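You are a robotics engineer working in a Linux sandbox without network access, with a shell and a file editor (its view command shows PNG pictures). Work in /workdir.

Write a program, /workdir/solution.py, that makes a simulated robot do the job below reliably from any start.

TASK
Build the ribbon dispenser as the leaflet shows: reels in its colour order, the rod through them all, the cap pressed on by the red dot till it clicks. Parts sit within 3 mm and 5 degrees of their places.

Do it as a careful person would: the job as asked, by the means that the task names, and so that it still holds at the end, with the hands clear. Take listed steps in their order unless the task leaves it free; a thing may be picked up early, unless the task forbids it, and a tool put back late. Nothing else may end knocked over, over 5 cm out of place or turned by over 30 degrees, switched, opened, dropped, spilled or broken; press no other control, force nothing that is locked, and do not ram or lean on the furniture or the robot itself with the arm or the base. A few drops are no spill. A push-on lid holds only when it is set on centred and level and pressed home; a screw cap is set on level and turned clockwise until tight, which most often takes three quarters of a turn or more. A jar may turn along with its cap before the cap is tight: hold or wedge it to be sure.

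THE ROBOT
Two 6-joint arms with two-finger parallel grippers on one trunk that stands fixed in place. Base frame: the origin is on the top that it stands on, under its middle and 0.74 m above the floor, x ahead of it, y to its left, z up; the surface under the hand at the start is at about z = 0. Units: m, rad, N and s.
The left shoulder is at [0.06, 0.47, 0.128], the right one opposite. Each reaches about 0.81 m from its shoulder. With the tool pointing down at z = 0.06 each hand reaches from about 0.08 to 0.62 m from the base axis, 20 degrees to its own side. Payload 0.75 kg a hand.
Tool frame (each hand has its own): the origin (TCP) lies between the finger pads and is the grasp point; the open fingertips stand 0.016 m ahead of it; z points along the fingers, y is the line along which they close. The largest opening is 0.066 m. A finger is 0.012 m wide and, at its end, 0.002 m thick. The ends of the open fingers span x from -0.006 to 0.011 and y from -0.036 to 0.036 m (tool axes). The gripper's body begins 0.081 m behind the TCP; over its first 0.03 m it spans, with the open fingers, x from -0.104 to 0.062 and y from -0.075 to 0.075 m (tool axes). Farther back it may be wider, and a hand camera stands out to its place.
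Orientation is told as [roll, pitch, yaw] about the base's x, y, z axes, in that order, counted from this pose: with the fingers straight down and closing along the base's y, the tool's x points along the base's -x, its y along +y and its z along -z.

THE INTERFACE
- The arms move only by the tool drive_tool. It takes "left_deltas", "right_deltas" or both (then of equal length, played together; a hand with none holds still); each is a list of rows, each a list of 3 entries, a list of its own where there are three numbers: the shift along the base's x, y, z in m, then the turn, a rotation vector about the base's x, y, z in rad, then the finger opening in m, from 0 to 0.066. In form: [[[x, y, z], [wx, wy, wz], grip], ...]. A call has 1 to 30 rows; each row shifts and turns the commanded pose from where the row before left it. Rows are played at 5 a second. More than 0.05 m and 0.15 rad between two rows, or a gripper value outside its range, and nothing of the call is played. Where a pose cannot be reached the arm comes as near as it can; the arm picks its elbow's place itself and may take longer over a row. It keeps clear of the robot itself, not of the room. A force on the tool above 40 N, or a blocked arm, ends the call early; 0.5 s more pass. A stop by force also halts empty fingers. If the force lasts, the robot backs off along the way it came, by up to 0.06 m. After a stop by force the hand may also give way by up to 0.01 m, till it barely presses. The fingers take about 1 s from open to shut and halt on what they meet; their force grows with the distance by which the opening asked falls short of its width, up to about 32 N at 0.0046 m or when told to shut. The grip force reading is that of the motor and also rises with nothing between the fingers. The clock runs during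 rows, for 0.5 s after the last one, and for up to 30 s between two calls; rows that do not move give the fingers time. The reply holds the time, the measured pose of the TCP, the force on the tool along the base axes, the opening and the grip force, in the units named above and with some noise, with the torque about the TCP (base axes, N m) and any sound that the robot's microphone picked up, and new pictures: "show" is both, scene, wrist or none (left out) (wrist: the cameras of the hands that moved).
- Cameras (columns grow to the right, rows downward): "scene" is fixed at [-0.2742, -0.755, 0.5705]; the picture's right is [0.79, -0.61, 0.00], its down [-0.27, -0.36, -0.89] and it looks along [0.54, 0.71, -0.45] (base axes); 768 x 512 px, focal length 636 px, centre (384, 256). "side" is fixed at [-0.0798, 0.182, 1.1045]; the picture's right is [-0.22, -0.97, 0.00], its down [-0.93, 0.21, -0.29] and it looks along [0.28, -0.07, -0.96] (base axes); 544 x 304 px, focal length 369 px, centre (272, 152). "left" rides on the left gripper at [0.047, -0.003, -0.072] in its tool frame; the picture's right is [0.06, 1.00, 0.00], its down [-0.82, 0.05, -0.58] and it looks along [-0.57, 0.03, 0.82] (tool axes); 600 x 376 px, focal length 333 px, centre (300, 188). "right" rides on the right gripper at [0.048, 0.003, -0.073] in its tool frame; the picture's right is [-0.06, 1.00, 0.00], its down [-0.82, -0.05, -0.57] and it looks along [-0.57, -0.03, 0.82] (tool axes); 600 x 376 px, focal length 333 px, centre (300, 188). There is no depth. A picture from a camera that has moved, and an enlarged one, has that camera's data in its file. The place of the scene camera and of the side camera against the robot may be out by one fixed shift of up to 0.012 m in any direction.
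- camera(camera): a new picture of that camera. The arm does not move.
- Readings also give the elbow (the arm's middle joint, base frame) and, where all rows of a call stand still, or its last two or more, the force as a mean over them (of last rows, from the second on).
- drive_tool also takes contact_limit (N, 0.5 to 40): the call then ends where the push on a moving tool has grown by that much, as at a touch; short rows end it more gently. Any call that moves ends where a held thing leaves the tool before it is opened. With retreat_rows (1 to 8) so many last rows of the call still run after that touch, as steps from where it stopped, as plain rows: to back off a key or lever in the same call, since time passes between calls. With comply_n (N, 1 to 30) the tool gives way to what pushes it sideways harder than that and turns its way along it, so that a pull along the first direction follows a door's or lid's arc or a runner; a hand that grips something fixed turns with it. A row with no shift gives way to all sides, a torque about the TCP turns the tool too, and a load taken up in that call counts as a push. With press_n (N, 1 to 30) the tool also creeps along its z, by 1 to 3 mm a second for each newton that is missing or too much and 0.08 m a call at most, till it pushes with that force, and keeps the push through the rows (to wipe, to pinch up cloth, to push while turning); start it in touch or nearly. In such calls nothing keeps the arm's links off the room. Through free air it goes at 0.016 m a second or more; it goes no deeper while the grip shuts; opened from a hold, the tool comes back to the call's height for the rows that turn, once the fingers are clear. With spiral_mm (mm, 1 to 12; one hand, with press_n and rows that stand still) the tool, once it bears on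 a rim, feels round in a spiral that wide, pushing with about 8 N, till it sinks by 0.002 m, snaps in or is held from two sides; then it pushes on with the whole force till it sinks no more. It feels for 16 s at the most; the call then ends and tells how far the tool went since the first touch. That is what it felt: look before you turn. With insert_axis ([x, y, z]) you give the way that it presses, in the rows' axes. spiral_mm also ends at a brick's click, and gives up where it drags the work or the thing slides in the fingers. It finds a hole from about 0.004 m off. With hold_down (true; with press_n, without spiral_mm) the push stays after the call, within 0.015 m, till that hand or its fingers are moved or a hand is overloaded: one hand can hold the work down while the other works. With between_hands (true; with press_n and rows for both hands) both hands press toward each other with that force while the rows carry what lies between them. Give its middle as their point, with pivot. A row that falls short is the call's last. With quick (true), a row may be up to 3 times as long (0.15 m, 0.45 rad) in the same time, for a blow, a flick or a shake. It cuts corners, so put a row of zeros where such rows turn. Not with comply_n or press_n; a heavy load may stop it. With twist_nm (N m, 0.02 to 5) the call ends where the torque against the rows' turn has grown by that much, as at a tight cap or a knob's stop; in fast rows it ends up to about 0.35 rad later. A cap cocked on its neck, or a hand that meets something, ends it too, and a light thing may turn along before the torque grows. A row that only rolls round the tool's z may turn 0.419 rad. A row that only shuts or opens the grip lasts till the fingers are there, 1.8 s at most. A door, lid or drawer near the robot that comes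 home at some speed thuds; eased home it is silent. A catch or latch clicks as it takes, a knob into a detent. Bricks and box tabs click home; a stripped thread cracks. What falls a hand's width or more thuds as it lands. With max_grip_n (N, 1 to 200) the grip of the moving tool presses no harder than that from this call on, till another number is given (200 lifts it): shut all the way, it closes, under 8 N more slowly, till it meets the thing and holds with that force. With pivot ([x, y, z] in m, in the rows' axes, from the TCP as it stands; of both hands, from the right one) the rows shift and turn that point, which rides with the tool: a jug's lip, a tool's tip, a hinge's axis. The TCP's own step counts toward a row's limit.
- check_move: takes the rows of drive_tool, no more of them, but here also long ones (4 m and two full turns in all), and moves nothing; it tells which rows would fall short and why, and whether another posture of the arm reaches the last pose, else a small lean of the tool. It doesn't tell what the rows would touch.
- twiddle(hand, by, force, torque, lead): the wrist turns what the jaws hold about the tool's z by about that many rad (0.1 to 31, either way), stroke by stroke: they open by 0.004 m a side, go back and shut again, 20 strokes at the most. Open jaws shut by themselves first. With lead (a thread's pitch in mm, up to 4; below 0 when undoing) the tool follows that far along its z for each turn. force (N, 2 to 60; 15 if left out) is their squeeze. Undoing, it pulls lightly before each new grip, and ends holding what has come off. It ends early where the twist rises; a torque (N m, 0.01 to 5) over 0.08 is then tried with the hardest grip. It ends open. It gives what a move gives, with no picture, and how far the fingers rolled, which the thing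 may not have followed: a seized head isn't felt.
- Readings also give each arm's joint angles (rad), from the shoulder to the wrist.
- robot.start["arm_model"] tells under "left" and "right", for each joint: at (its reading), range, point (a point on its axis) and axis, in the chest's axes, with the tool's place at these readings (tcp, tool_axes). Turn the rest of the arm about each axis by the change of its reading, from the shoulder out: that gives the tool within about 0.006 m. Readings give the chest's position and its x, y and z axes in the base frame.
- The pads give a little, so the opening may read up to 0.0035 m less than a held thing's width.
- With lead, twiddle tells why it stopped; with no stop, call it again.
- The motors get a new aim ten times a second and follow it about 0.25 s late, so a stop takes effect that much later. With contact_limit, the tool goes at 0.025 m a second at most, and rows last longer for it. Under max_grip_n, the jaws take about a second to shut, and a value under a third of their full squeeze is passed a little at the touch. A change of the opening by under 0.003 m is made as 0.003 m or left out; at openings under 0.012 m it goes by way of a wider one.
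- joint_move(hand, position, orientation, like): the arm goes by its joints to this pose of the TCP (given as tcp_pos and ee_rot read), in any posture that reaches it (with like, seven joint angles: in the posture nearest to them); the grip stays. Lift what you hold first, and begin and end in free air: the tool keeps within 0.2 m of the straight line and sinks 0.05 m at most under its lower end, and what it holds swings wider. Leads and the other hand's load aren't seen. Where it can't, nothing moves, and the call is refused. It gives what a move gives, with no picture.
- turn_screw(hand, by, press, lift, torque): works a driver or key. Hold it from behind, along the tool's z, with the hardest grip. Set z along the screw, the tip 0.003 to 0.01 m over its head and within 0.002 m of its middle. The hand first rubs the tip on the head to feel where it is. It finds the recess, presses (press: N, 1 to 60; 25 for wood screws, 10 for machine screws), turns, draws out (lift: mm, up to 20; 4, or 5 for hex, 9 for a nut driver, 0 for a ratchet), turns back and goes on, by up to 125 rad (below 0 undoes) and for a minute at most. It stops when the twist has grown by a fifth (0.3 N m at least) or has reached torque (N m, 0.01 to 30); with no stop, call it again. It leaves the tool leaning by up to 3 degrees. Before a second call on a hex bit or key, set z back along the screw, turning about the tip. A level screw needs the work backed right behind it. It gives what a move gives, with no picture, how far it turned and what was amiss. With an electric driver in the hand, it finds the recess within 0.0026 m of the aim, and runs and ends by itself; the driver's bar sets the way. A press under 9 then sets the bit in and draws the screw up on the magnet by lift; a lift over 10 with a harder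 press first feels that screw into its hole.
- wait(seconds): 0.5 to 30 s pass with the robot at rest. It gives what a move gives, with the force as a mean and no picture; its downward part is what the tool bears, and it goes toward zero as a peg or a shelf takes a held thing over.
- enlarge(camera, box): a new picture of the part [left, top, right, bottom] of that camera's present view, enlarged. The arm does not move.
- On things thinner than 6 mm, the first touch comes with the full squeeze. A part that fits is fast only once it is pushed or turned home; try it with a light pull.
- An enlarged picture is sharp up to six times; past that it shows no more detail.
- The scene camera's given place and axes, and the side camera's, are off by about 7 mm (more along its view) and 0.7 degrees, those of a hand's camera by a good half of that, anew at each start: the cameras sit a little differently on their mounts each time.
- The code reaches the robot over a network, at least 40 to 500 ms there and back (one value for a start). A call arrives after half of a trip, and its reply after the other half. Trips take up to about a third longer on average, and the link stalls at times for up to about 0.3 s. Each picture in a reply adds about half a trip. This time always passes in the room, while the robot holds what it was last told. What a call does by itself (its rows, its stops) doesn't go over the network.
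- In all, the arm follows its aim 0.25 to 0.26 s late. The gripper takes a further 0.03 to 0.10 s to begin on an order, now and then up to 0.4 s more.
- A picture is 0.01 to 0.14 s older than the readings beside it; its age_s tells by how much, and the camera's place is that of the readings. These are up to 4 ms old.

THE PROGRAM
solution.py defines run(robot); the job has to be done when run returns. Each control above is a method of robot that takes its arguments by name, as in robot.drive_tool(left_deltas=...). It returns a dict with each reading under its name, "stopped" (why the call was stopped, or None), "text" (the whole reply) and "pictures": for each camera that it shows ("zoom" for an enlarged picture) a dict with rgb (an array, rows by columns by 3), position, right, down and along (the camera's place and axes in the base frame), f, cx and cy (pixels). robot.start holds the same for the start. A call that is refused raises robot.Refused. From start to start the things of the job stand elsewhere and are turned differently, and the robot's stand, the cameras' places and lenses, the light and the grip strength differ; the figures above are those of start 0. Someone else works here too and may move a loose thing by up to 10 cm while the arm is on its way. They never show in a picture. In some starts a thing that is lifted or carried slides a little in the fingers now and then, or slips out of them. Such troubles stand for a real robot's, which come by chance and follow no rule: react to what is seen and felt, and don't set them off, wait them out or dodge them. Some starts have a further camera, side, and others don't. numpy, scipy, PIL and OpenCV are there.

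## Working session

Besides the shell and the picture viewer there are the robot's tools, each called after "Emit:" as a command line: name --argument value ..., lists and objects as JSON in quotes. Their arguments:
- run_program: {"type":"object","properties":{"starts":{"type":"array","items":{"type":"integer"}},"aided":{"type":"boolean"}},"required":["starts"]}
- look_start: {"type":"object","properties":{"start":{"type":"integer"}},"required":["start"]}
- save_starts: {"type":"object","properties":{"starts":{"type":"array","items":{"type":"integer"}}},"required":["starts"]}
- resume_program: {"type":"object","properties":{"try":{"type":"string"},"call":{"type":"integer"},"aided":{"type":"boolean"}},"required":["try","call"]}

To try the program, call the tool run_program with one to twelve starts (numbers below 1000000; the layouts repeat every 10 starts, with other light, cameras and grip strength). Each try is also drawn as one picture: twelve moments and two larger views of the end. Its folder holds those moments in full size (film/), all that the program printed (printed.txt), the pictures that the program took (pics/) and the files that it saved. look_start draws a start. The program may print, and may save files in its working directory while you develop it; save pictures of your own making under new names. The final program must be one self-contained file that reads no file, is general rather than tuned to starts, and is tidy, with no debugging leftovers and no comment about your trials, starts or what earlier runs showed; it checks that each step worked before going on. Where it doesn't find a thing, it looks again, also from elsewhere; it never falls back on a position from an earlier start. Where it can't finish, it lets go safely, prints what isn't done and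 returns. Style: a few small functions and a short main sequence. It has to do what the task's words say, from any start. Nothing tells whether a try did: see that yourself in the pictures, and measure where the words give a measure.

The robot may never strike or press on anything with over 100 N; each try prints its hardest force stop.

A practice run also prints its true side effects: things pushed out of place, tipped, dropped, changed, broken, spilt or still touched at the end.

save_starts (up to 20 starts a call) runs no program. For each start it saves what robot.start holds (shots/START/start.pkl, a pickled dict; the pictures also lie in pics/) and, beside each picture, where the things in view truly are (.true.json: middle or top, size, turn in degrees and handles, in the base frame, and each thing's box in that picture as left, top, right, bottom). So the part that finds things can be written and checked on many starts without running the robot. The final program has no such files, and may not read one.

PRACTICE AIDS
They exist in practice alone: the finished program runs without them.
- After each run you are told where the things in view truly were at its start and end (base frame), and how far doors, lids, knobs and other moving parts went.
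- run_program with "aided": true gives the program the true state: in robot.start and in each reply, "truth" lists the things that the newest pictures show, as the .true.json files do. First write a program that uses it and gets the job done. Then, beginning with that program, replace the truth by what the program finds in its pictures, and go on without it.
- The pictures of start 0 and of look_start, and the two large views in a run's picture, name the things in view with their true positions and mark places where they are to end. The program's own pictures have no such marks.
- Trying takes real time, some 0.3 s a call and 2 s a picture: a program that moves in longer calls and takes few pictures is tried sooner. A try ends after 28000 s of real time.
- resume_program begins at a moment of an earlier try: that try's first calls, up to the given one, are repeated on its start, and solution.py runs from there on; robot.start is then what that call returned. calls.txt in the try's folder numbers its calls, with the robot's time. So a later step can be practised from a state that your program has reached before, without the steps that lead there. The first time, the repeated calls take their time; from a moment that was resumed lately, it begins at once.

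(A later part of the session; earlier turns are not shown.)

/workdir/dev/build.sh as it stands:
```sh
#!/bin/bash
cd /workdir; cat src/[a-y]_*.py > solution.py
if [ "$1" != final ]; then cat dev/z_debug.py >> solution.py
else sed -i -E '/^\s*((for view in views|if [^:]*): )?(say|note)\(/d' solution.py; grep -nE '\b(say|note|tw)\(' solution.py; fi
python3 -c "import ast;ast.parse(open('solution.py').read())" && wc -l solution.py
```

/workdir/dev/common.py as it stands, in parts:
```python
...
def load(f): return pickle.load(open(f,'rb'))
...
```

Emit:
run_program --starts '[100,101,102,103,104,105,106,107,108,109]'

```text
start 100: the program ran to its end; ended at 782 s after 489 calls; force stops 0; side effects: none; picture: runs/027_start100/film.png
truly, at the start (base frame, m): dispenser base middle [0.202, 0.037, 0.018], turned -94.0 degrees; dispenser cheek middle [0.211, -0.124, 0.043], turned -104.0 degrees; dispenser cheek middle [0.196, -0.182, 0.043], turned -104.0 degrees; red satin reel middle [0.249, 0.284, 0.038], turned -61.0 degrees; yellow satin reel middle [0.19, 0.389, 0.038], turned -61.0 degrees; green satin reel middle [0.278, 0.232, 0.038], turned -61.0 degrees; blue satin reel middle [0.219, 0.336, 0.038], turned -61.0 degrees; guide bar middle [0.171, -0.279, 0.024], turned -104.0 degrees; reel rod middle [0.029, 0.167, 0.024], turned 10.0 degrees; red rod cap middle [-0.001, -0.175, 0.02], turned 123.0 degrees; leaflet middle [0.47, 0.051, 0.133], turned -88.0 degrees; reel cradle middle [0.234, 0.31, 0.008], turned -61.0 degrees; parts board middle [0.188, -0.216, 0.009], turned -104.0 degrees; rod rest middle [0.03, 0.163, 0.012], turned -80.0 degrees; orange overlock cone middle [0.53, 0.505, 0.051], turned -90.0 degrees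; cap rest middle [-0.001, -0.175, 0.006], turned -57.0 degrees
truly, at the end (base frame, m): dispenser base middle [0.201, 0.032, 0.018], turned -94.0 degrees; dispenser cheek middle [0.205, -0.048, 0.042], turned -94.0 degrees; dispenser cheek middle [0.217, 0.111, 0.042], turned -94.0 degrees; red satin reel middle [0.216, 0.091, 0.048], turned -94.0 degrees; yellow satin reel middle [0.212, 0.05, 0.048], turned -95.0 degrees; green satin reel middle [0.209, 0.011, 0.048], turned -95.0 degrees; blue satin reel middle [0.206, -0.03, 0.048], turned -94.0 degrees; guide bar middle [0.162, 0.036, 0.027], turned -94.0 degrees; reel rod middle [0.212, 0.037, 0.048], turned -4.0 degrees; red rod cap middle [0.204, -0.068, 0.048], turned 176.0 degrees; reel cradle middle [0.233, 0.31, 0.008], turned -61.0 degrees; parts board middle [0.187, -0.216, 0.009], turned -104.0 degrees; orange overlock cone middle [0.53, 0.505, 0.051], turned -90.0 degrees; teal overlock cone middle [0.55, 0.58, 0.051], turned -90.0 degrees; rod rest middle [0.03, 0.163, 0.012], turned -80.0 degrees
Trouble with the red reel: the red reel is not in its place
Done.

start 101: the program ran to its end; ended at 963 s after 466 calls; force stops 0; side effects: none; picture: runs/027_start101/film.png
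truly, at the start (base frame, m): dispenser base middle [0.183, -0.087, 0.018], turned -89.0 degrees; dispenser cheek middle [0.308, -0.195, 0.043], turned -88.0 degrees; dispenser cheek middle [0.31, -0.255, 0.043], turned -88.0 degrees; red satin reel middle [0.168, 0.205, 0.038], turned -99.0 degrees; yellow satin reel middle [0.186, 0.323, 0.038], turned -99.0 degrees; green satin reel middle [0.159, 0.146, 0.038], turned -99.0 degrees; blue satin reel middle [0.177, 0.264, 0.038], turned -99.0 degrees; guide bar middle [0.313, -0.355, 0.024], turned -88.0 degrees; reel rod middle [0.022, 0.214, 0.024], turned 8.0 degrees; red rod cap middle [0.024, -0.224, 0.02], turned 115.0 degrees; leaflet middle [0.417, 0.077, 0.133], turned -93.0 degrees; reel cradle middle [0.173, 0.235, 0.008], turned -99.0 degrees; orange overlock cone middle [0.53, 0.405, 0.051], turned -90.0 degrees; parts board middle [0.311, -0.29, 0.009], turned -88.0 degrees; teal overlock cone middle [0.55, 0.48, 0.051], turned -90.0 degrees; cap rest middle [0.024, -0.224, 0.006], turned -65.0 degrees
truly, at the end (base frame, m): dispenser base middle [0.182, -0.093, 0.018], turned -90.0 degrees; dispenser cheek middle [0.192, -0.172, 0.042], turned -90.0 degrees; dispenser cheek middle [0.191, -0.013, 0.042], turned -90.0 degrees; red satin reel middle [0.192, -0.034, 0.048], turned -90.0 degrees; yellow satin reel middle [0.192, -0.075, 0.048], turned -90.0 degrees; green satin reel middle [0.192, -0.114, 0.048], turned -88.0 degrees; blue satin reel middle [0.192, -0.152, 0.048], turned -89.0 degrees; guide bar middle [0.143, -0.093, 0.027], turned -90.0 degrees; reel rod middle [0.192, -0.088, 0.048], turned 0.0 degrees; red rod cap middle [0.192, -0.192, 0.048], turned -180.0 degrees; parts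 board middle [0.311, -0.29, 0.009], turned -88.0 degrees; reel cradle middle [0.171, 0.235, 0.008], turned -99.0 degrees; orange overlock cone middle [0.53, 0.405, 0.051], turned -90.0 degrees; cap rest middle [0.023, -0.224, 0.006], turned -65.0 degrees; rod rest middle [0.023, 0.21, 0.012], turned -82.0 degrees; leaflet middle [0.417, 0.077, 0.133], turned -93.0 degrees
Done.

start 102: the program ran to its end; ended at 218 s after 98 calls; force stops 1, the hardest at 40 N; side effects: none; picture: runs/027_start102/film.png
truly, at the start (base frame, m): dispenser base middle [0.149, -0.046, 0.018], turned -107.0 degrees; dispenser cheek middle [0.223, -0.265, 0.043], turned -88.0 degrees; dispenser cheek middle [0.225, -0.325, 0.043], turned -88.0 degrees; red satin reel middle [0.32, 0.104, 0.038], turned -77.0 degrees; yellow satin reel middle [0.292, 0.221, 0.038], turned -77.0 degrees; green satin reel middle [0.333, 0.046, 0.038], turned -77.0 degrees; blue satin reel middle [0.306, 0.163, 0.038], turned -77.0 degrees; guide bar middle [0.228, -0.425, 0.024], turned -88.0 degrees; reel rod middle [0.11, 0.257, 0.024], turned -25.0 degrees; red rod cap middle [-0.008, -0.265, 0.02], turned 120.0 degrees; leaflet middle [0.491, -0.124, 0.133], turned -92.0 degrees; reel cradle middle [0.313, 0.133, 0.008], turned -77.0 degrees; rod rest middle [0.109, 0.253, 0.012], turned -115.0 degrees; parts board middle [0.226, -0.36, 0.009], turned -88.0 degrees; orange overlock cone middle [0.53, 0.405, 0.051], turned -90.0 degrees; teal overlock cone middle [0.55, 0.48, 0.051], turned -90.0 degrees
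truly, at the end (base frame, m): dispenser base middle [0.149, -0.046, 0.018], turned -107.0 degrees; dispenser cheek middle [0.182, 0.028, 0.042], turned -107.0 degrees; dispenser cheek middle [0.226, -0.327, 0.048], turned -88.0 degrees; red satin reel middle [0.32, 0.104, 0.038], turned -77.0 degrees; yellow satin reel middle [0.292, 0.221, 0.038], turned -77.0 degrees; green satin reel middle [0.333, 0.046, 0.038], turned -77.0 degrees; blue satin reel middle [0.306, 0.163, 0.038], turned -77.0 degrees; guide bar middle [0.225, -0.427, 0.024], turned -89.0 degrees; reel rod middle [0.11, 0.257, 0.024], turned -25.0 degrees; red rod cap middle [-0.008, -0.265, 0.02], turned 120.0 degrees; parts board middle [0.224, -0.362, 0.009], turned -89.0 degrees; rod rest middle [0.109, 0.253, 0.012], turned -115.0 degrees; orange overlock cone middle [0.53, 0.405, 0.051], turned -90.0 degrees; teal overlock cone middle [0.55, 0.48, 0.051], turned -90.0 degrees; cap rest middle [-0.008, -0.265, 0.006], turned -60.0 degrees; reel cradle middle [0.313, 0.133, 0.008], turned -77.0 degrees
Trouble with the cheek: the cheek is not seen in the fingers
Trouble with the cheek: the cheek is not seen in the fingers
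Trouble with the cheek: the cheek is not seen in the fingers
Trouble with the cheek: the cheek is not seen in the fingers
Trouble with the cheek: the cheek is not seen in the fingers
Not done: cheek, blue reel, green reel, yellow reel, red reel, rod, cap, guide bar

start 103: the program ran to its end; ended at 783 s after 425 calls; force stops 0; side effects: none; picture: runs/027_start103/film.png
truly, at the start (base frame, m): dispenser base middle [0.176, -0.06, 0.018], turned -63.0 degrees; dispenser cheek middle [0.262, -0.234, 0.043], turned -106.0 degrees; dispenser cheek middle [0.245, -0.292, 0.043], turned -106.0 degrees; red satin reel middle [0.162, 0.17, 0.038], turned -104.0 degrees; yellow satin reel middle [0.191, 0.287, 0.038], turned -104.0 degrees; green satin reel middle [0.147, 0.112, 0.038], turned -104.0 degrees; blue satin reel middle [0.176, 0.228, 0.038], turned -104.0 degrees; guide bar middle [0.217, -0.388, 0.024], turned -106.0 degrees; reel rod middle [0.003, 0.222, 0.024], turned -32.0 degrees; red rod cap middle [0.1, -0.238, 0.02], turned 82.0 degrees; leaflet middle [0.427, -0.042, 0.133], turned -92.0 degrees; parts board middle [0.236, -0.325, 0.009], turned -106.0 degrees; reel cradle middle [0.169, 0.199, 0.008], turned -104.0 degrees; cap rest middle [0.1, -0.238, 0.006], turned -98.0 degrees; orange overlock cone middle [0.53, 0.405, 0.051], turned -90.0 degrees; teal overlock cone middle [0.55, 0.48, 0.051], turned -90.0 degrees
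truly, at the end (base frame, m): dispenser base middle [0.176, -0.061, 0.018], turned -63.0 degrees; dispenser cheek middle [0.149, 0.015, 0.042], turned -63.0 degrees; dispenser cheek middle [0.22, -0.127, 0.042], turned -63.0 degrees; red satin reel middle [0.158, -0.004, 0.048], turned -63.0 degrees; yellow satin reel middle [0.177, -0.04, 0.048], turned -63.0 degrees; green satin reel middle [0.194, -0.076, 0.048], turned -63.0 degrees; blue satin reel middle [0.212, -0.111, 0.048], turned -63.0 degrees; guide bar middle [0.141, -0.079, 0.027], turned -63.0 degrees; reel rod middle [0.182, -0.051, 0.048], turned 27.0 degrees; red rod cap middle [0.229, -0.144, 0.048], turned -154.0 degrees; parts board middle [0.236, -0.325, 0.009], turned -106.0 degrees; reel cradle middle [0.168, 0.2, 0.008], turned -103.0 degrees; orange overlock cone middle [0.53, 0.405, 0.051], turned -90.0 degrees; cap rest middle [0.098, -0.238, 0.006], turned -98.0 degrees; rod rest middle [0.001, 0.218, 0.012], turned -122.0 degrees
Done.

start 104: the program crashed; ended at 0 s after 0 calls; force stops 0; side effects: none; picture: runs/027_start104/film.png
truly, at the start (base frame, m): dispenser base middle [0.173, -0.049, 0.018], turned -73.0 degrees; dispenser cheek middle [0.267, -0.218, 0.043], turned -98.0 degrees; dispenser cheek middle [0.258, -0.277, 0.043], turned -98.0 degrees; red satin reel middle [0.178, 0.183, 0.038], turned -75.0 degrees; yellow satin reel middle [0.147, 0.299, 0.038], turned -75.0 degrees; green satin reel middle [0.193, 0.125, 0.038], turned -75.0 degrees; blue satin reel middle [0.162, 0.241, 0.038], turned -75.0 degrees; guide bar middle [0.244, -0.376, 0.024], turned -98.0 degrees; reel rod middle [0.028, 0.206, 0.024], turned 24.0 degrees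; red rod cap middle [0.075, -0.286, 0.02], turned 73.0 degrees; leaflet middle [0.467, -0.025, 0.133], turned -81.0 degrees; orange overlock cone middle [0.53, 0.455, 0.051], turned -90.0 degrees; teal overlock cone middle [0.55, 0.53, 0.051], turned -90.0 degrees; parts board middle [0.253, -0.312, 0.009], turned -98.0 degrees; reel cradle middle [0.17, 0.212, 0.008], turned -75.0 degrees; cap rest middle [0.075, -0.286, 0.006], turned -107.0 degrees
truly, at the end (base frame, m): dispenser base middle [0.173, -0.049, 0.018], turned -73.0 degrees; dispenser cheek middle [0.267, -0.218, 0.043], turned -98.0 degrees; dispenser cheek middle [0.258, -0.277, 0.043], turned -98.0 degrees; red satin reel middle [0.178, 0.183, 0.038], turned -75.0 degrees; yellow satin reel middle [0.147, 0.299, 0.038], turned -75.0 degrees; green satin reel middle [0.193, 0.125, 0.038], turned -75.0 degrees; blue satin reel middle [0.162, 0.241, 0.038], turned -75.0 degrees; guide bar middle [0.244, -0.376, 0.024], turned -98.0 degrees; reel rod middle [0.028, 0.206, 0.024], turned 24.0 degrees; red rod cap middle [0.075, -0.286, 0.02], turned 73.0 degrees; leaflet middle [0.467, -0.025, 0.133], turned -81.0 degrees; orange overlock cone middle [0.53, 0.455, 0.051], turned -90.0 degrees; teal overlock cone middle [0.55, 0.53, 0.051], turned -90.0 degrees; parts board middle [0.253, -0.312, 0.009], turned -98.0 degrees; reel cradle middle [0.17, 0.212, 0.008], turned -75.0 degrees; cap rest middle [0.075, -0.286, 0.006], turned -107.0 degrees
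Traceback (most recent call last):
  File "solution.py", line 1249, in run
    bench = Bench(robot)
  File "solution.py", line 642, in __init__
    self.left, self.right = Arm(robot, "left"), Arm(robot, "right")
                                                ~~~^^^^^^^^^^^^^^^^
  File "solution.py", line 405, in __init__
    self.read(robot.start)
    ~~~~~~~~~^^^^^^^^^^^^^
  File "solution.py", line 430, in read
    self.joints = self.solve(told, np.array(reply[f"{self.side}_joint angles"])[JOINTS])
                  ~~~~~~~~~~^^^^^^^^^^^^^^^^^^^^^^^^^^^^^^^^^^^^^^^^^^^^^^^^^^^^^^^^^^^^
  File "solution.py", line 425, in solve
    raise Trouble(f"the {self.side} arm does not reach far enough")
<run_path>.Trouble: the right arm does not reach far enough

start 105: the program ran to its end; ended at 896 s after 427 calls; force stops 0; side effects: none; picture: runs/027_start105/film.png
truly, at the start (base frame, m): dispenser base middle [0.202, -0.045, 0.018], turned -58.0 degrees; dispenser cheek middle [0.326, -0.224, 0.043], turned -118.0 degrees; dispenser cheek middle [0.298, -0.277, 0.043], turned -118.0 degrees; red satin reel middle [0.223, 0.182, 0.038], turned -76.0 degrees; yellow satin reel middle [0.193, 0.298, 0.038], turned -76.0 degrees; green satin reel middle [0.238, 0.124, 0.038], turned -76.0 degrees; blue satin reel middle [0.208, 0.24, 0.038], turned -76.0 degrees; guide bar middle [0.251, -0.365, 0.024], turned -118.0 degrees; reel rod middle [0.024, 0.224, 0.024], turned -23.0 degrees; red rod cap middle [0.016, -0.286, 0.02], turned 94.0 degrees; leaflet middle [0.463, 0.063, 0.133], turned -95.0 degrees; reel cradle middle [0.215, 0.211, 0.008], turned -76.0 degrees; parts board middle [0.282, -0.307, 0.009], turned -118.0 degrees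; orange overlock cone middle [0.53, 0.405, 0.051], turned -90.0 degrees; rod rest middle [0.023, 0.22, 0.012], turned -113.0 degrees; teal overlock cone middle [0.55, 0.48, 0.051], turned -90.0 degrees
truly, at the end (base frame, m): dispenser base middle [0.202, -0.047, 0.018], turned -57.0 degrees; dispenser cheek middle [0.255, -0.108, 0.042], turned -57.0 degrees; dispenser cheek middle [0.167, 0.025, 0.042], turned -57.0 degrees; red satin reel middle [0.178, 0.008, 0.048], turned -57.0 degrees; yellow satin reel middle [0.201, -0.026, 0.048], turned -57.0 degrees; green satin reel middle [0.222, -0.059, 0.048], turned -57.0 degrees; blue satin reel middle [0.244, -0.092, 0.048], turned -57.0 degrees; guide bar middle [0.169, -0.068, 0.027], turned -57.0 degrees; reel rod middle [0.208, -0.037, 0.048], turned 33.0 degrees; red rod cap middle [0.265, -0.125, 0.048], turned 33.0 degrees; parts board middle [0.282, -0.307, 0.009], turned -118.0 degrees; reel cradle middle [0.212, 0.21, 0.008], turned -75.0 degrees; orange overlock cone middle [0.53, 0.405, 0.051], turned -90.0 degrees; cap rest middle [0.015, -0.286, 0.006], turned -86.0 degrees; rod rest middle [0.022, 0.22, 0.012], turned -113.0 degrees
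Done.

start 106: the program ran to its end; ended at 136 s after 68 calls; force stops 0; side effects: none; picture: runs/027_start106/film.png
truly, at the start (base frame, m): dispenser base middle [0.181, 0.062, 0.018], turned -87.0 degrees; dispenser cheek middle [0.186, -0.1, 0.043], turned -91.0 degrees; dispenser cheek middle [0.184, -0.16, 0.043], turned -91.0 degrees; red satin reel middle [0.189, 0.317, 0.038], turned -101.0 degrees; yellow satin reel middle [0.211, 0.435, 0.038], turned -101.0 degrees; green satin reel middle [0.177, 0.258, 0.038], turned -101.0 degrees; blue satin reel middle [0.2, 0.376, 0.038], turned -101.0 degrees; guide bar middle [0.183, -0.26, 0.024], turned -91.0 degrees; reel rod middle [0.01, 0.242, 0.024], turned 7.0 degrees; red rod cap middle [0.098, -0.172, 0.02], turned 127.0 degrees; leaflet middle [0.433, 0.012, 0.133], turned -108.0 degrees; parts board middle [0.184, -0.195, 0.009], turned -91.0 degrees; reel cradle middle [0.194, 0.347, 0.008], turned -101.0 degrees; cap rest middle [0.098, -0.172, 0.006], turned -53.0 degrees; orange overlock cone middle [0.53, 0.505, 0.051], turned -90.0 degrees; teal overlock cone middle [0.55, 0.58, 0.051], turned -90.0 degrees
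truly, at the end (base frame, m): dispenser base middle [0.181, 0.059, 0.018], turned -88.0 degrees; dispenser cheek middle [0.185, -0.1, 0.043], turned -91.0 degrees; dispenser cheek middle [0.187, 0.139, 0.042], turned -88.0 degrees; red satin reel middle [0.189, 0.317, 0.038], turned -101.0 degrees; yellow satin reel middle [0.211, 0.435, 0.038], turned -101.0 degrees; green satin reel middle [0.177, 0.258, 0.038], turned -101.0 degrees; blue satin reel middle [0.2, 0.376, 0.038], turned -101.0 degrees; guide bar middle [0.183, -0.26, 0.024], turned -91.0 degrees; reel rod middle [0.01, 0.242, 0.024], turned 7.0 degrees; red rod cap middle [0.098, -0.172, 0.02], turned 127.0 degrees; reel cradle middle [0.194, 0.347, 0.008], turned -101.0 degrees; orange overlock cone middle [0.53, 0.505, 0.051], turned -90.0 degrees; parts board middle [0.184, -0.195, 0.009], turned -91.0 degrees; teal overlock cone middle [0.55, 0.58, 0.051], turned -90.0 degrees; rod rest middle [0.011, 0.237, 0.012], turned -83.0 degrees; cap rest middle [0.098, -0.172, 0.006], turned -53.0 degrees
Trouble with the cheek: the cheek is out of reach
Trouble with the cheek: the cheek is out of reach
Trouble with the cheek: the cheek is out of reach
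Trouble with the cheek: the cheek is out of reach
Trouble with the cheek: the cheek is out of reach
Not done: cheek, blue reel, green reel, yellow reel, red reel, rod, cap, guide bar

start 107: the program ran to its end; ended at 960 s after 414 calls; force stops 0; side effects: none; picture: runs/027_start107/film.png
truly, at the start (base frame, m): dispenser base middle [0.204, -0.039, 0.018], turned -83.0 degrees; dispenser cheek middle [0.232, -0.254, 0.043], turned -81.0 degrees; dispenser cheek middle [0.242, -0.313, 0.043], turned -81.0 degrees; red satin reel middle [0.233, 0.2, 0.038], turned -88.0 degrees; yellow satin reel middle [0.228, 0.32, 0.038], turned -88.0 degrees; green satin reel middle [0.235, 0.14, 0.038], turned -88.0 degrees; blue satin reel middle [0.23, 0.26, 0.038], turned -88.0 degrees; guide bar middle [0.258, -0.412, 0.024], turned -81.0 degrees; reel rod middle [0.085, 0.222, 0.024], turned -1.0 degrees; red rod cap middle [0.144, -0.329, 0.02], turned 101.0 degrees; leaflet middle [0.447, 0.036, 0.133], turned -97.0 degrees; reel cradle middle [0.231, 0.23, 0.008], turned -88.0 degrees; orange overlock cone middle [0.53, 0.405, 0.051], turned -90.0 degrees; rod rest middle [0.086, 0.218, 0.012], turned -91.0 degrees; parts board middle [0.247, -0.348, 0.009], turned -81.0 degrees; teal overlock cone middle [0.55, 0.48, 0.051], turned -90.0 degrees
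truly, at the end (base frame, m): dispenser base middle [0.203, -0.041, 0.018], turned -83.0 degrees; dispenser cheek middle [0.204, 0.039, 0.042], turned -83.0 degrees; dispenser cheek middle [0.222, -0.12, 0.042], turned -83.0 degrees; red satin reel middle [0.206, 0.019, 0.048], turned -83.0 degrees; yellow satin reel middle [0.211, -0.021, 0.048], turned -83.0 degrees; green satin reel middle [0.215, -0.059, 0.048], turned -83.0 degrees; blue satin reel middle [0.22, -0.101, 0.048], turned -83.0 degrees; guide bar middle [0.164, -0.045, 0.027], turned -83.0 degrees; reel rod middle [0.212, -0.034, 0.048], turned 6.0 degrees; red rod cap middle [0.224, -0.139, 0.048], turned 7.0 degrees; parts board middle [0.248, -0.347, 0.009], turned -81.0 degrees; cap rest middle [0.144, -0.328, 0.006], turned -79.0 degrees; reel cradle middle [0.228, 0.23, 0.008], turned -88.0 degrees; orange overlock cone middle [0.53, 0.405, 0.051], turned -90.0 degrees; rod rest middle [0.085, 0.218, 0.012], turned -91.0 degrees; teal overlock cone middle [0.55, 0.48, 0.051], turned -90.0 degrees
Done.

start 108: the program ran to its end; ended at 807 s after 608 calls; force stops 0; side effects: none; picture: runs/027_start108/film.png
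truly, at the start (base frame, m): dispenser base middle [0.143, 0.023, 0.018], turned -75.0 degrees; dispenser cheek middle [0.201, -0.144, 0.043], turned -95.0 degrees; dispenser cheek middle [0.195, -0.204, 0.043], turned -95.0 degrees; red satin reel middle [0.23, 0.293, 0.038], turned -90.0 degrees; yellow satin reel middle [0.231, 0.413, 0.038], turned -90.0 degrees; green satin reel middle [0.23, 0.233, 0.038], turned -90.0 degrees; blue satin reel middle [0.231, 0.353, 0.038], turned -90.0 degrees; guide bar middle [0.187, -0.304, 0.024], turned -95.0 degrees; reel rod middle [0.008, 0.249, 0.024], turned -28.0 degrees; red rod cap middle [0.035, -0.22, 0.02], turned 71.0 degrees; leaflet middle [0.431, 0.017, 0.133], turned -102.0 degrees; reel cradle middle [0.23, 0.323, 0.008], turned -90.0 degrees; parts board middle [0.192, -0.239, 0.009], turned -95.0 degrees; orange overlock cone middle [0.53, 0.505, 0.051], turned -90.0 degrees; cap rest middle [0.035, -0.22, 0.006], turned -109.0 degrees; teal overlock cone middle [0.55, 0.58, 0.051], turned -90.0 degrees
truly, at the end (base frame, m): dispenser base middle [0.142, 0.022, 0.018], turned -76.0 degrees; dispenser cheek middle [0.172, -0.053, 0.042], turned -76.0 degrees; dispenser cheek middle [0.133, 0.101, 0.042], turned -76.0 degrees; red satin reel middle [0.137, 0.082, 0.048], turned -76.0 degrees; yellow satin reel middle [0.147, 0.042, 0.048], turned -76.0 degrees; green satin reel middle [0.157, 0.003, 0.048], turned -76.0 degrees; blue satin reel middle [0.167, -0.035, 0.048], turned -76.0 degrees; guide bar middle [0.187, -0.304, 0.024], turned -95.0 degrees; reel rod middle [0.151, 0.029, 0.048], turned 14.0 degrees; red rod cap middle [0.177, -0.072, 0.048], turned 14.0 degrees; reel cradle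 middle [0.229, 0.323, 0.008], turned -91.0 degrees; parts board middle [0.192, -0.239, 0.009], turned -95.0 degrees; orange overlock cone middle [0.53, 0.505, 0.051], turned -90.0 degrees; rod rest middle [0.006, 0.245, 0.012], turned -117.0 degrees; teal overlock cone middle [0.55, 0.58, 0.051], turned -90.0 degrees; cap rest middle [0.035, -0.22, 0.006], turned -109.0 degrees
Trouble with the red reel: the red reel is not in its place
Trouble with the guide bar: the guide bar is out of reach
Trouble with the guide bar: the guide bar is out of reach
Trouble with the guide bar: the guide bar is out of reach
Trouble with the guide bar: the guide bar is out of reach
Trouble with the guide bar: the guide bar is out of reach
Not done: guide bar

start 109: the program ran to its end; ended at 969 s after 472 calls; force stops 0; side effects: none; picture: runs/027_start109/film.png
truly, at the start (base frame, m): dispenser base middle [0.206, 0.063, 0.018], turned -101.0 degrees; dispenser cheek middle [0.268, -0.128, 0.043], turned -123.0 degrees; dispenser cheek middle [0.236, -0.178, 0.043], turned -123.0 degrees; red satin reel middle [0.236, 0.311, 0.038], turned -104.0 degrees; yellow satin reel middle [0.265, 0.427, 0.038], turned -104.0 degrees; green satin reel middle [0.222, 0.252, 0.038], turned -104.0 degrees; blue satin reel middle [0.25, 0.369, 0.038], turned -104.0 degrees; guide bar middle [0.182, -0.262, 0.024], turned -123.0 degrees; reel rod middle [0.058, 0.201, 0.024], turned 23.0 degrees; red rod cap middle [0.062, -0.232, 0.02], turned 58.0 degrees; orange overlock cone middle [0.53, 0.505, 0.051], turned -90.0 degrees; reel cradle middle [0.243, 0.34, 0.008], turned -104.0 degrees; parts board middle [0.217, -0.208, 0.009], turned -123.0 degrees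; teal overlock cone middle [0.55, 0.58, 0.051], turned -90.0 degrees
truly, at the end (base frame, m): dispenser base middle [0.206, 0.06, 0.018], turned -101.0 degrees; dispenser cheek middle [0.201, -0.02, 0.042], turned -101.0 degrees; dispenser cheek middle [0.23, 0.137, 0.042], turned -101.0 degrees; red satin reel middle [0.227, 0.117, 0.048], turned -101.0 degrees; yellow satin reel middle [0.219, 0.076, 0.048], turned -101.0 degrees; green satin reel middle [0.212, 0.037, 0.048], turned -101.0 degrees; blue satin reel middle [0.204, -0.002, 0.048], turned -101.0 degrees; guide bar middle [0.167, 0.068, 0.027], turned -101.0 degrees; reel rod middle [0.217, 0.064, 0.048], turned -11.0 degrees; red rod cap middle [0.198, -0.039, 0.048], turned 169.0 degrees; reel cradle middle [0.242, 0.34, 0.008], turned -104.0 degrees; parts board middle [0.217, -0.208, 0.009], turned -123.0 degrees; orange overlock cone middle [0.53, 0.505, 0.051], turned -90.0 degrees; cap rest middle [0.062, -0.232, 0.006], turned -122.0 degrees; teal overlock cone middle [0.55, 0.58, 0.051], turned -90.0 degrees; rod rest middle [0.06, 0.197, 0.012], turned -67.0 degrees
Trouble with the red reel: the red reel is not in its place
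Done.
```

Emit:
save_starts --starts '[104]'

```text
shots/104: start.pkl, pics/000_scene.true.json, pics/000_right.true.json, pics/000_left.true.json, pics/000_side.true.json
```

```bash
cd /workdir && dev/build.sh; python3 - <<'EOF'
import pickle,numpy as np
np.set_printoptions(precision=3,suppress=True,linewidth=200)
for s in (104,4):
    d=pickle.load(open(f'shots/{s}/start.pkl','rb'))
    for k in ('left_tcp_pos','left_ee_rot','left_joint angles','right_tcp_pos','right_ee_rot','right_joint angles','chest position'): print(k,d[k])
    m=d['arm_model']['right']
    for k in m: print(k,np.array(m[k]).tolist())
EOF
```

```text
1368 solution.py
left_tcp_pos [0.3854, 0.3776, 0.2797]
left_ee_rot [0.001, 0.01, -0.002]
left_joint angles [0.276, -0.051, 0.0, 1.459, 0.002, 1.745, 0.274]
right_tcp_pos [0.3533, -0.0265, 0.2137]
right_ee_rot [-0.012, 0.007, 0.0]
right_joint angles [0.986, 0.883, 0.0, 0.197, 0.0, 2.073, 0.984]
chest position [0.0001, 0.0, 0.128]
at [0.98646, 0.88383, 0.0, 0.19705, -0.00035, 2.07432, 0.98437]
range [[-3.05433, 3.05433], [-1.81514, 1.22173], [0.0, 0.0], [0.03491, 3.10669], [-3.05433, 3.05433], [-1.8326, 2.19911], [-3.05433, 3.05433]]
point [[0.06, -0.47, -0.048], [0.06, -0.47, 0.0], [0.06, -0.47, 0.0], [0.2088, -0.245, 0.1443], [0.3061, -0.0979, 0.2384], [0.3548, -0.0243, 0.2854], [0.3541, -0.0255, 0.1807]]
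axis [[0.0, 0.0, 1.0], [-0.8341, 0.5517, 0.0], [0.0, 0.0, 0.0], [-0.8341, 0.5517, 0.0], [0.4868, 0.7359, 0.4706], [-0.8339, 0.5518, -0.0004], [-0.0071, -0.0115, -0.9999]]
slides [False, False, False, False, False, False, False]
tcp [0.3535, -0.0266, 0.0857]
tool_axes [[-1.0, -0.0011, 0.0063], [-0.0011, 0.9999, -0.0114], [-0.0063, -0.0115, -0.9999]]
left_tcp_pos [0.3302, 0.3491, 0.3236]
left_ee_rot [0.003, 0.007, -0.002]
left_joint angles [0.421, -0.159, 0.0, 1.428, 0.0, 1.881, 0.419]
right_tcp_pos [0.3955, -0.4704, 0.2043]
right_ee_rot [-0.004, 0.012, -0.003]
right_joint angles [0.0, -0.068, 0.0, 1.73, -0.003, 1.492, 0.003]
chest position [0.0, 0.0001, 0.128]
at [0.0, -0.06754, 0.0, 1.72927, -0.00279, 1.49208, 0.00314]
range [[-3.05433, 3.05433], [-1.81514, 1.22173], [0.0, 0.0], [0.03491, 3.10669], [-3.05433, 3.05433], [-1.8326, 2.19911], [-3.05433, 3.05433]]
point [[0.06, -0.47, -0.048], [0.06, -0.47, 0.0], [0.06, -0.47, 0.0], [0.0992, -0.47, 0.3034], [0.2983, -0.47, 0.2852], [0.3979, -0.47, 0.2761], [0.3966, -0.4703, 0.1714]]
axis [[0.0, 0.0, 1.0], [-0.0001, 1.0, 0.0], [0.0, 0.0, 0.0], [-0.0001, 1.0, 0.0], [0.9959, 0.0001, -0.0909], [-0.0003, 1.0, -0.0028], [-0.0123, -0.0028, -0.9999]]
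slides [False, False, False, False, False, False, False]
tcp [0.3955, -0.4705, 0.0764]
tool_axes [[-0.9999, 0.0036, 0.0115], [0.0036, 1.0, -0.0028], [-0.0115, -0.0028, -0.9999]]
```

Emit:
run_program --starts '[102,106,108]' --aided true

```text
start 102: the program ran to its end; ended at 807 s after 393 calls; force stops 0; side effects: none; picture: runs/029_start102/film.png
truly, at the start (base frame, m): dispenser base middle [0.149, -0.046, 0.018], turned -107.0 degrees; dispenser cheek middle [0.223, -0.265, 0.043], turned -88.0 degrees; dispenser cheek middle [0.225, -0.325, 0.043], turned -88.0 degrees; red satin reel middle [0.32, 0.104, 0.038], turned -77.0 degrees; yellow satin reel middle [0.292, 0.221, 0.038], turned -77.0 degrees; green satin reel middle [0.333, 0.046, 0.038], turned -77.0 degrees; blue satin reel middle [0.306, 0.163, 0.038], turned -77.0 degrees; guide bar middle [0.228, -0.425, 0.024], turned -88.0 degrees; reel rod middle [0.11, 0.257, 0.024], turned -25.0 degrees; red rod cap middle [-0.008, -0.265, 0.02], turned 120.0 degrees; leaflet middle [0.491, -0.124, 0.133], turned -92.0 degrees; reel cradle middle [0.313, 0.133, 0.008], turned -77.0 degrees; rod rest middle [0.109, 0.253, 0.012], turned -115.0 degrees; parts board middle [0.226, -0.36, 0.009], turned -88.0 degrees; orange overlock cone middle [0.53, 0.405, 0.051], turned -90.0 degrees; teal overlock cone middle [0.55, 0.48, 0.051], turned -90.0 degrees
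truly, at the end (base frame, m): dispenser base middle [0.149, -0.047, 0.018], turned -107.0 degrees; dispenser cheek middle [0.182, 0.026, 0.042], turned -107.0 degrees; dispenser cheek middle [0.134, -0.126, 0.042], turned -108.0 degrees; red satin reel middle [0.176, 0.007, 0.048], turned -107.0 degrees; yellow satin reel middle [0.164, -0.032, 0.048], turned -107.0 degrees; green satin reel middle [0.152, -0.07, 0.048], turned -107.0 degrees; blue satin reel middle [0.14, -0.108, 0.048], turned -107.0 degrees; guide bar middle [0.111, -0.034, 0.027], turned -107.0 degrees; reel rod middle [0.16, -0.045, 0.048], turned -18.0 degrees; red rod cap middle [0.128, -0.145, 0.048], turned 162.0 degrees; parts board middle [0.226, -0.36, 0.009], turned -88.0 degrees; rod rest middle [0.109, 0.253, 0.012], turned -115.0 degrees; teal overlock cone middle [0.55, 0.48, 0.051], turned -90.0 degrees; reel cradle middle [0.312, 0.134, 0.008], turned -77.0 degrees; cap rest middle [-0.009, -0.265, 0.006], turned -60.0 degrees; leaflet middle [0.491, -0.124, 0.133], turned -92.0 degrees
Done.

start 106: the program ran to its end; ended at 838 s after 421 calls; force stops 0; side effects: none; picture: runs/029_start106/film.png
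truly, at the start (base frame, m): dispenser base middle [0.181, 0.062, 0.018], turned -87.0 degrees; dispenser cheek middle [0.186, -0.1, 0.043], turned -91.0 degrees; dispenser cheek middle [0.184, -0.16, 0.043], turned -91.0 degrees; red satin reel middle [0.189, 0.317, 0.038], turned -101.0 degrees; yellow satin reel middle [0.211, 0.435, 0.038], turned -101.0 degrees; green satin reel middle [0.177, 0.258, 0.038], turned -101.0 degrees; blue satin reel middle [0.2, 0.376, 0.038], turned -101.0 degrees; guide bar middle [0.183, -0.26, 0.024], turned -91.0 degrees; reel rod middle [0.01, 0.242, 0.024], turned 7.0 degrees; red rod cap middle [0.098, -0.172, 0.02], turned 127.0 degrees; leaflet middle [0.433, 0.012, 0.133], turned -108.0 degrees; parts board middle [0.184, -0.195, 0.009], turned -91.0 degrees; reel cradle middle [0.194, 0.347, 0.008], turned -101.0 degrees; cap rest middle [0.098, -0.172, 0.006], turned -53.0 degrees; orange overlock cone middle [0.53, 0.505, 0.051], turned -90.0 degrees; teal overlock cone middle [0.55, 0.58, 0.051], turned -90.0 degrees
truly, at the end (base frame, m): dispenser base middle [0.18, 0.06, 0.018], turned -88.0 degrees; dispenser cheek middle [0.194, -0.019, 0.042], turned -88.0 degrees; dispenser cheek middle [0.187, 0.14, 0.042], turned -88.0 degrees; red satin reel middle [0.188, 0.119, 0.048], turned -88.0 degrees; yellow satin reel middle [0.189, 0.082, 0.048], turned -88.0 degrees; green satin reel middle [0.191, 0.041, 0.048], turned -88.0 degrees; blue satin reel middle [0.193, -0.001, 0.048], turned -88.0 degrees; guide bar middle [0.141, 0.058, 0.027], turned -88.0 degrees; reel rod middle [0.19, 0.066, 0.048], turned 2.0 degrees; red rod cap middle [0.195, -0.039, 0.048], turned 3.0 degrees; reel cradle middle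 [0.192, 0.347, 0.008], turned -102.0 degrees; orange overlock cone middle [0.53, 0.505, 0.051], turned -90.0 degrees; parts board middle [0.184, -0.195, 0.009], turned -91.0 degrees; teal overlock cone middle [0.55, 0.58, 0.051], turned -90.0 degrees; cap rest middle [0.098, -0.172, 0.006], turned -53.0 degrees; rod rest middle [0.01, 0.237, 0.012], turned -83.0 degrees
Done.

start 108: the program ran to its end; ended at 889 s after 468 calls; force stops 0; side effects: none; picture: runs/029_start108/film.png
truly, at the start (base frame, m): dispenser base middle [0.143, 0.023, 0.018], turned -75.0 degrees; dispenser cheek middle [0.201, -0.144, 0.043], turned -95.0 degrees; dispenser cheek middle [0.195, -0.204, 0.043], turned -95.0 degrees; red satin reel middle [0.23, 0.293, 0.038], turned -90.0 degrees; yellow satin reel middle [0.231, 0.413, 0.038], turned -90.0 degrees; green satin reel middle [0.23, 0.233, 0.038], turned -90.0 degrees; blue satin reel middle [0.231, 0.353, 0.038], turned -90.0 degrees; guide bar middle [0.187, -0.304, 0.024], turned -95.0 degrees; reel rod middle [0.008, 0.249, 0.024], turned -28.0 degrees; red rod cap middle [0.035, -0.22, 0.02], turned 71.0 degrees; leaflet middle [0.431, 0.017, 0.133], turned -102.0 degrees; reel cradle middle [0.23, 0.323, 0.008], turned -90.0 degrees; parts board middle [0.192, -0.239, 0.009], turned -95.0 degrees; orange overlock cone middle [0.53, 0.505, 0.051], turned -90.0 degrees; cap rest middle [0.035, -0.22, 0.006], turned -109.0 degrees; teal overlock cone middle [0.55, 0.58, 0.051], turned -90.0 degrees
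truly, at the end (base frame, m): dispenser base middle [0.143, 0.021, 0.018], turned -75.0 degrees; dispenser cheek middle [0.173, -0.054, 0.042], turned -75.0 degrees; dispenser cheek middle [0.132, 0.1, 0.042], turned -75.0 degrees; red satin reel middle [0.138, 0.08, 0.048], turned -75.0 degrees; yellow satin reel middle [0.148, 0.041, 0.048], turned -75.0 degrees; green satin reel middle [0.158, 0.002, 0.048], turned -75.0 degrees; blue satin reel middle [0.168, -0.036, 0.048], turned -75.0 degrees; guide bar middle [0.105, 0.01, 0.027], turned -75.0 degrees; reel rod middle [0.151, 0.028, 0.048], turned 15.0 degrees; red rod cap middle [0.178, -0.073, 0.048], turned 15.0 degrees; reel cradle middle [0.228, 0.323, 0.008], turned -90.0 degrees; parts board middle [0.192, -0.239, 0.009], turned -95.0 degrees; orange overlock cone middle [0.53, 0.505, 0.051], turned -90.0 degrees; rod rest middle [0.007, 0.244, 0.012], turned -117.0 degrees; cap rest middle [0.034, -0.22, 0.006], turned -109.0 degrees; teal overlock cone middle [0.55, 0.58, 0.051], turned -90.0 degrees
Done.
```

```bash
cd /workdir && ls runs/027_start106/pics | head -40 | tr '\n' ' '; echo; tail -25 runs/027_start106/calls.txt | tr '\n' ';'; echo; ls runs/027_start102/pics | grep png | tr '\n' ' '; cat runs/027_start106/pics/$(ls runs/027_start106/pics | grep json | head -1); cat dev/mont.py
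```

```text
000_left.json 000_left.png 000_right.json 000_right.png 000_scene.json 000_scene.png 000_side.json 000_side.png 008_right.json 008_right.png 012_right.json 012_right.png 016_right.json 016_right.png 021_right.json 021_right.png 031_right.json 031_right.png 045_right.json 045_right.png 048_right.json 048_right.png 054_right.json 054_right.png 056_right.json 056_right.png 064_right.json 064_right.png 070_right.json 070_right.png 074_right.json 074_right.png 
44 90.0 s drive_tool;45 92.6 s drive_tool;46 94.4 s drive_tool;47 96.1 s drive_tool;48 98.2 s drive_tool;49 98.4 s camera;50 104.8 s drive_tool;51 106.6 s drive_tool;52 108.3 s drive_tool;53 110.2 s drive_tool;54 110.5 s camera;55 113.6 s drive_tool;56 115.4 s drive_tool;57 115.8 s camera;58 118.7 s drive_tool;59 120.0 s drive_tool;60 121.7 s drive_tool;61 123.1 s drive_tool;62 124.8 s drive_tool;63 126.1 s drive_tool;64 127.8 s drive_tool;65 129.1 s drive_tool;66 132.8 s drive_tool;67 134.5 s drive_tool;68 136.3 s drive_tool;
000_left.png 000_right.png 000_scene.png 000_side.png 008_right.png 012_right.png 016_right.png 021_right.png 028_right.png 048_right.png 051_right.png 057_right.png 060_right.png 066_right.png 074_right.png 091_right.png 096_right.png 101_right.png 105_right.png 110_right.png {"position": [0.2567, 0.4356, 0.3667], "right": [-0.0599, 0.9982, -0.0009], "down": [0.8205, 0.0497, 0.5694], "along": [0.5685, 0.0334, -0.822], "f": 332.9, "cx": 300.0, "cy": 188.0, "age_s": 0.027}import cv2, numpy as np, sys
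def mont(files, cols, out, scale=1.0):
    ims=[cv2.imread(f) if isinstance(f,str) else f for f in files]
    ims=[cv2.resize(i,None,fx=scale,fy=scale,interpolation=cv2.INTER_AREA if scale<1 else cv2.INTER_CUBIC) for i in ims]
    h=max(i.shape[0] for i in ims); w=max(i.shape[1] for i in ims)
    rows=(len(ims)+cols-1)//cols
    M=np.zeros((rows*h,cols*w,3),np.uint8)
    for k,i in enumerate(ims):
        r,c=divmod(k,cols); M[r*h:r*h+i.shape[0],c*w:c*w+i.shape[1]]=i
    cv2.imwrite(out,M)
if __name__=='__main__':
    mont(sys.argv[4:],int(sys.argv[2]),sys.argv[1],float(sys.argv[3]))
```

Emit:
save_starts --starts '[200,201,202,203,204,205,206,207,208,209,210,211,212,213,214,215,216,217,218,219]'

```text
shots/200: start.pkl, pics/000_scene.true.json, pics/000_right.true.json, pics/000_left.true.json, pics/000_side.true.json
shots/201: start.pkl, pics/000_scene.true.json, pics/000_right.true.json, pics/000_left.true.json, pics/000_side.true.json
shots/202: start.pkl, pics/000_scene.true.json, pics/000_right.true.json, pics/000_left.true.json, pics/000_side.true.json
shots/203: start.pkl, pics/000_scene.true.json, pics/000_right.true.json, pics/000_left.true.json, pics/000_side.true.json
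shots/204: start.pkl, pics/000_scene.true.json, pics/000_right.true.json, pics/000_left.true.json, pics/000_side.true.json
shots/205: start.pkl, pics/000_scene.true.json, pics/000_right.true.json, pics/000_left.true.json, pics/000_side.true.json
shots/206: start.pkl, pics/000_scene.true.json, pics/000_right.true.json, pics/000_left.true.json, pics/000_side.true.json
shots/207: start.pkl, pics/000_scene.true.json, pics/000_right.true.json, pics/000_left.true.json, pics/000_side.true.json
shots/208: start.pkl, pics/000_scene.true.json, pics/000_right.true.json, pics/000_left.true.json, pics/000_side.true.json
shots/209: start.pkl, pics/000_scene.true.json, pics/000_right.true.json, pics/000_left.true.json, pics/000_side.true.json
shots/210: start.pkl, pics/000_scene.true.json, pics/000_right.true.json, pics/000_left.true.json, pics/000_side.true.json
shots/211: start.pkl, pics/000_scene.true.json, pics/000_right.true.json, pics/000_left.true.json, pics/000_side.true.json
shots/212: start.pkl, pics/000_scene.true.json, pics/000_right.true.json, pics/000_left.true.json, pics/000_side.true.json
shots/213: start.pkl, pics/000_scene.true.json, pics/000_right.true.json, pics/000_left.true.json, pics/000_side.true.json
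shots/214: start.pkl, pics/000_scene.true.json, pics/000_right.true.json, pics/000_left.true.json, pics/000_side.true.json
shots/215: start.pkl, pics/000_scene.true.json, pics/000_right.true.json, pics/000_left.true.json, pics/000_side.true.json
shots/216: start.pkl, pics/000_scene.true.json, pics/000_right.true.json, pics/000_left.true.json, pics/000_side.true.json
shots/217: start.pkl, pics/000_scene.true.json, pics/000_right.true.json, pics/000_left.true.json, pics/000_side.true.json
shots/218: start.pkl, pics/000_scene.true.json, pics/000_right.true.json, pics/000_left.true.json, pics/000_side.true.json
shots/219: start.pkl, pics/000_scene.true.json, pics/000_right.true.json, pics/000_left.true.json, pics/000_side.true.json
```

```bash
cd /workdir && python3 - <<'EOF'
import pickle,numpy as np,glob
R=[]
for f in glob.glob('shots/*/start.pkl'):
    d=pickle.load(open(f,'rb')); s=int(f.split('/')[1])
    R.append((s%10,s,np.round(1e3*np.array(d['left_tcp_pos'])).astype(int).tolist(),round(d['left_joint angles'][3],1),np.round(1e3*np.array(d['right_tcp_pos'])).astype(int).tolist(),round(d['right_joint angles'][3],1)))
for r in sorted(R): print(*r[1:])
EOF
cd runs/027_start106/pics; python3 /workdir/dev/mont.py /workdir/dev/m1.png 3 0.8 021_right.png 031_right.png 045_right.png 064_right.png 070_right.png 074_right.png; for f in 021 031 070 074; do cut -c1-45 ${f}_right.json; echo; done
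```

```text
0 [323, 495, 284] 1.7 [396, -470, 204] 1.7
10 [316, 476, 330] 1.5 [290, 6, 214] 0.4
200 [299, 412, 268] 1.8 [290, 7, 213] 0.4
210 [284, 444, 305] 1.7 [396, -469, 204] 1.7
1 [271, 228, 335] 1.3 [352, -39, 215] 0.5
11 [319, 377, 305] 1.6 [396, -470, 205] 1.7
201 [272, 319, 312] 1.6 [396, -470, 205] 1.7
211 [339, 391, 272] 1.7 [396, -470, 205] 1.7
2 [362, 210, 216] 1.4 [347, -72, 214] 0.9
12 [291, 203, 280] 1.4 [351, -47, 214] 0.6
202 [359, 215, 217] 1.5 [347, -73, 215] 0.9
212 [381, 254, 217] 1.5 [343, -88, 215] 1.0
3 [324, 265, 281] 1.5 [288, -34, 215] 0.9
13 [354, 350, 259] 1.6 [290, -12, 215] 0.7
203 [361, 317, 281] 1.5 [352, -44, 214] 0.6
213 [353, 280, 217] 1.6 [354, -27, 216] 0.3
4 [330, 349, 324] 1.4 [396, -470, 204] 1.7
14 [333, 342, 279] 1.6 [396, -470, 204] 1.7
104 [385, 378, 280] 1.5 [353, -26, 214] 0.2
204 [375, 429, 286] 1.5 [290, -15, 214] 0.7
214 [302, 290, 324] 1.4 [396, -470, 204] 1.7
5 [344, 287, 244] 1.6 [351, -45, 214] 0.6
15 [380, 388, 275] 1.5 [396, -470, 204] 1.7
205 [327, 310, 273] 1.6 [290, -10, 214] 0.6
215 [300, 293, 326] 1.4 [289, -22, 214] 0.8
6 [308, 401, 346] 1.4 [396, -470, 204] 1.7
16 [263, 326, 338] 1.5 [396, -470, 204] 1.7
206 [257, 331, 348] 1.5 [396, -470, 204] 1.7
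216 [290, 302, 344] 1.4 [396, -470, 204] 1.7
7 [366, 316, 266] 1.5 [290, -5, 214] 0.6
17 [401, 396, 265] 1.5 [290, 0, 214] 0.5
207 [343, 301, 294] 1.4 [396, -470, 204] 1.7
217 [310, 281, 334] 1.3 [290, -14, 214] 0.7
8 [382, 413, 304] 1.4 [396, -470, 205] 1.7
18 [314, 445, 297] 1.7 [396, -470, 205] 1.7
208 [312, 406, 320] 1.6 [396, -470, 205] 1.7
218 [322, 395, 288] 1.7 [290, 4, 215] 0.4
9 [336, 379, 311] 1.5 [396, -469, 205] 1.7
19 [283, 440, 344] 1.5 [396, -470, 205] 1.7
209 [295, 369, 309] 1.6 [396, -470, 205] 1.7
219 [320, 448, 242] 1.9 [396, -470, 205] 1.7
{"position": [0.2395, -0.3966, 0.3749], "righ

{"position": [0.1783, -0.2466, 0.1527], "righ

{"position": [0.241, -0.3934, 0.3747], "right

{"position": [0.1787, -0.2913, 0.3696], "righ
```

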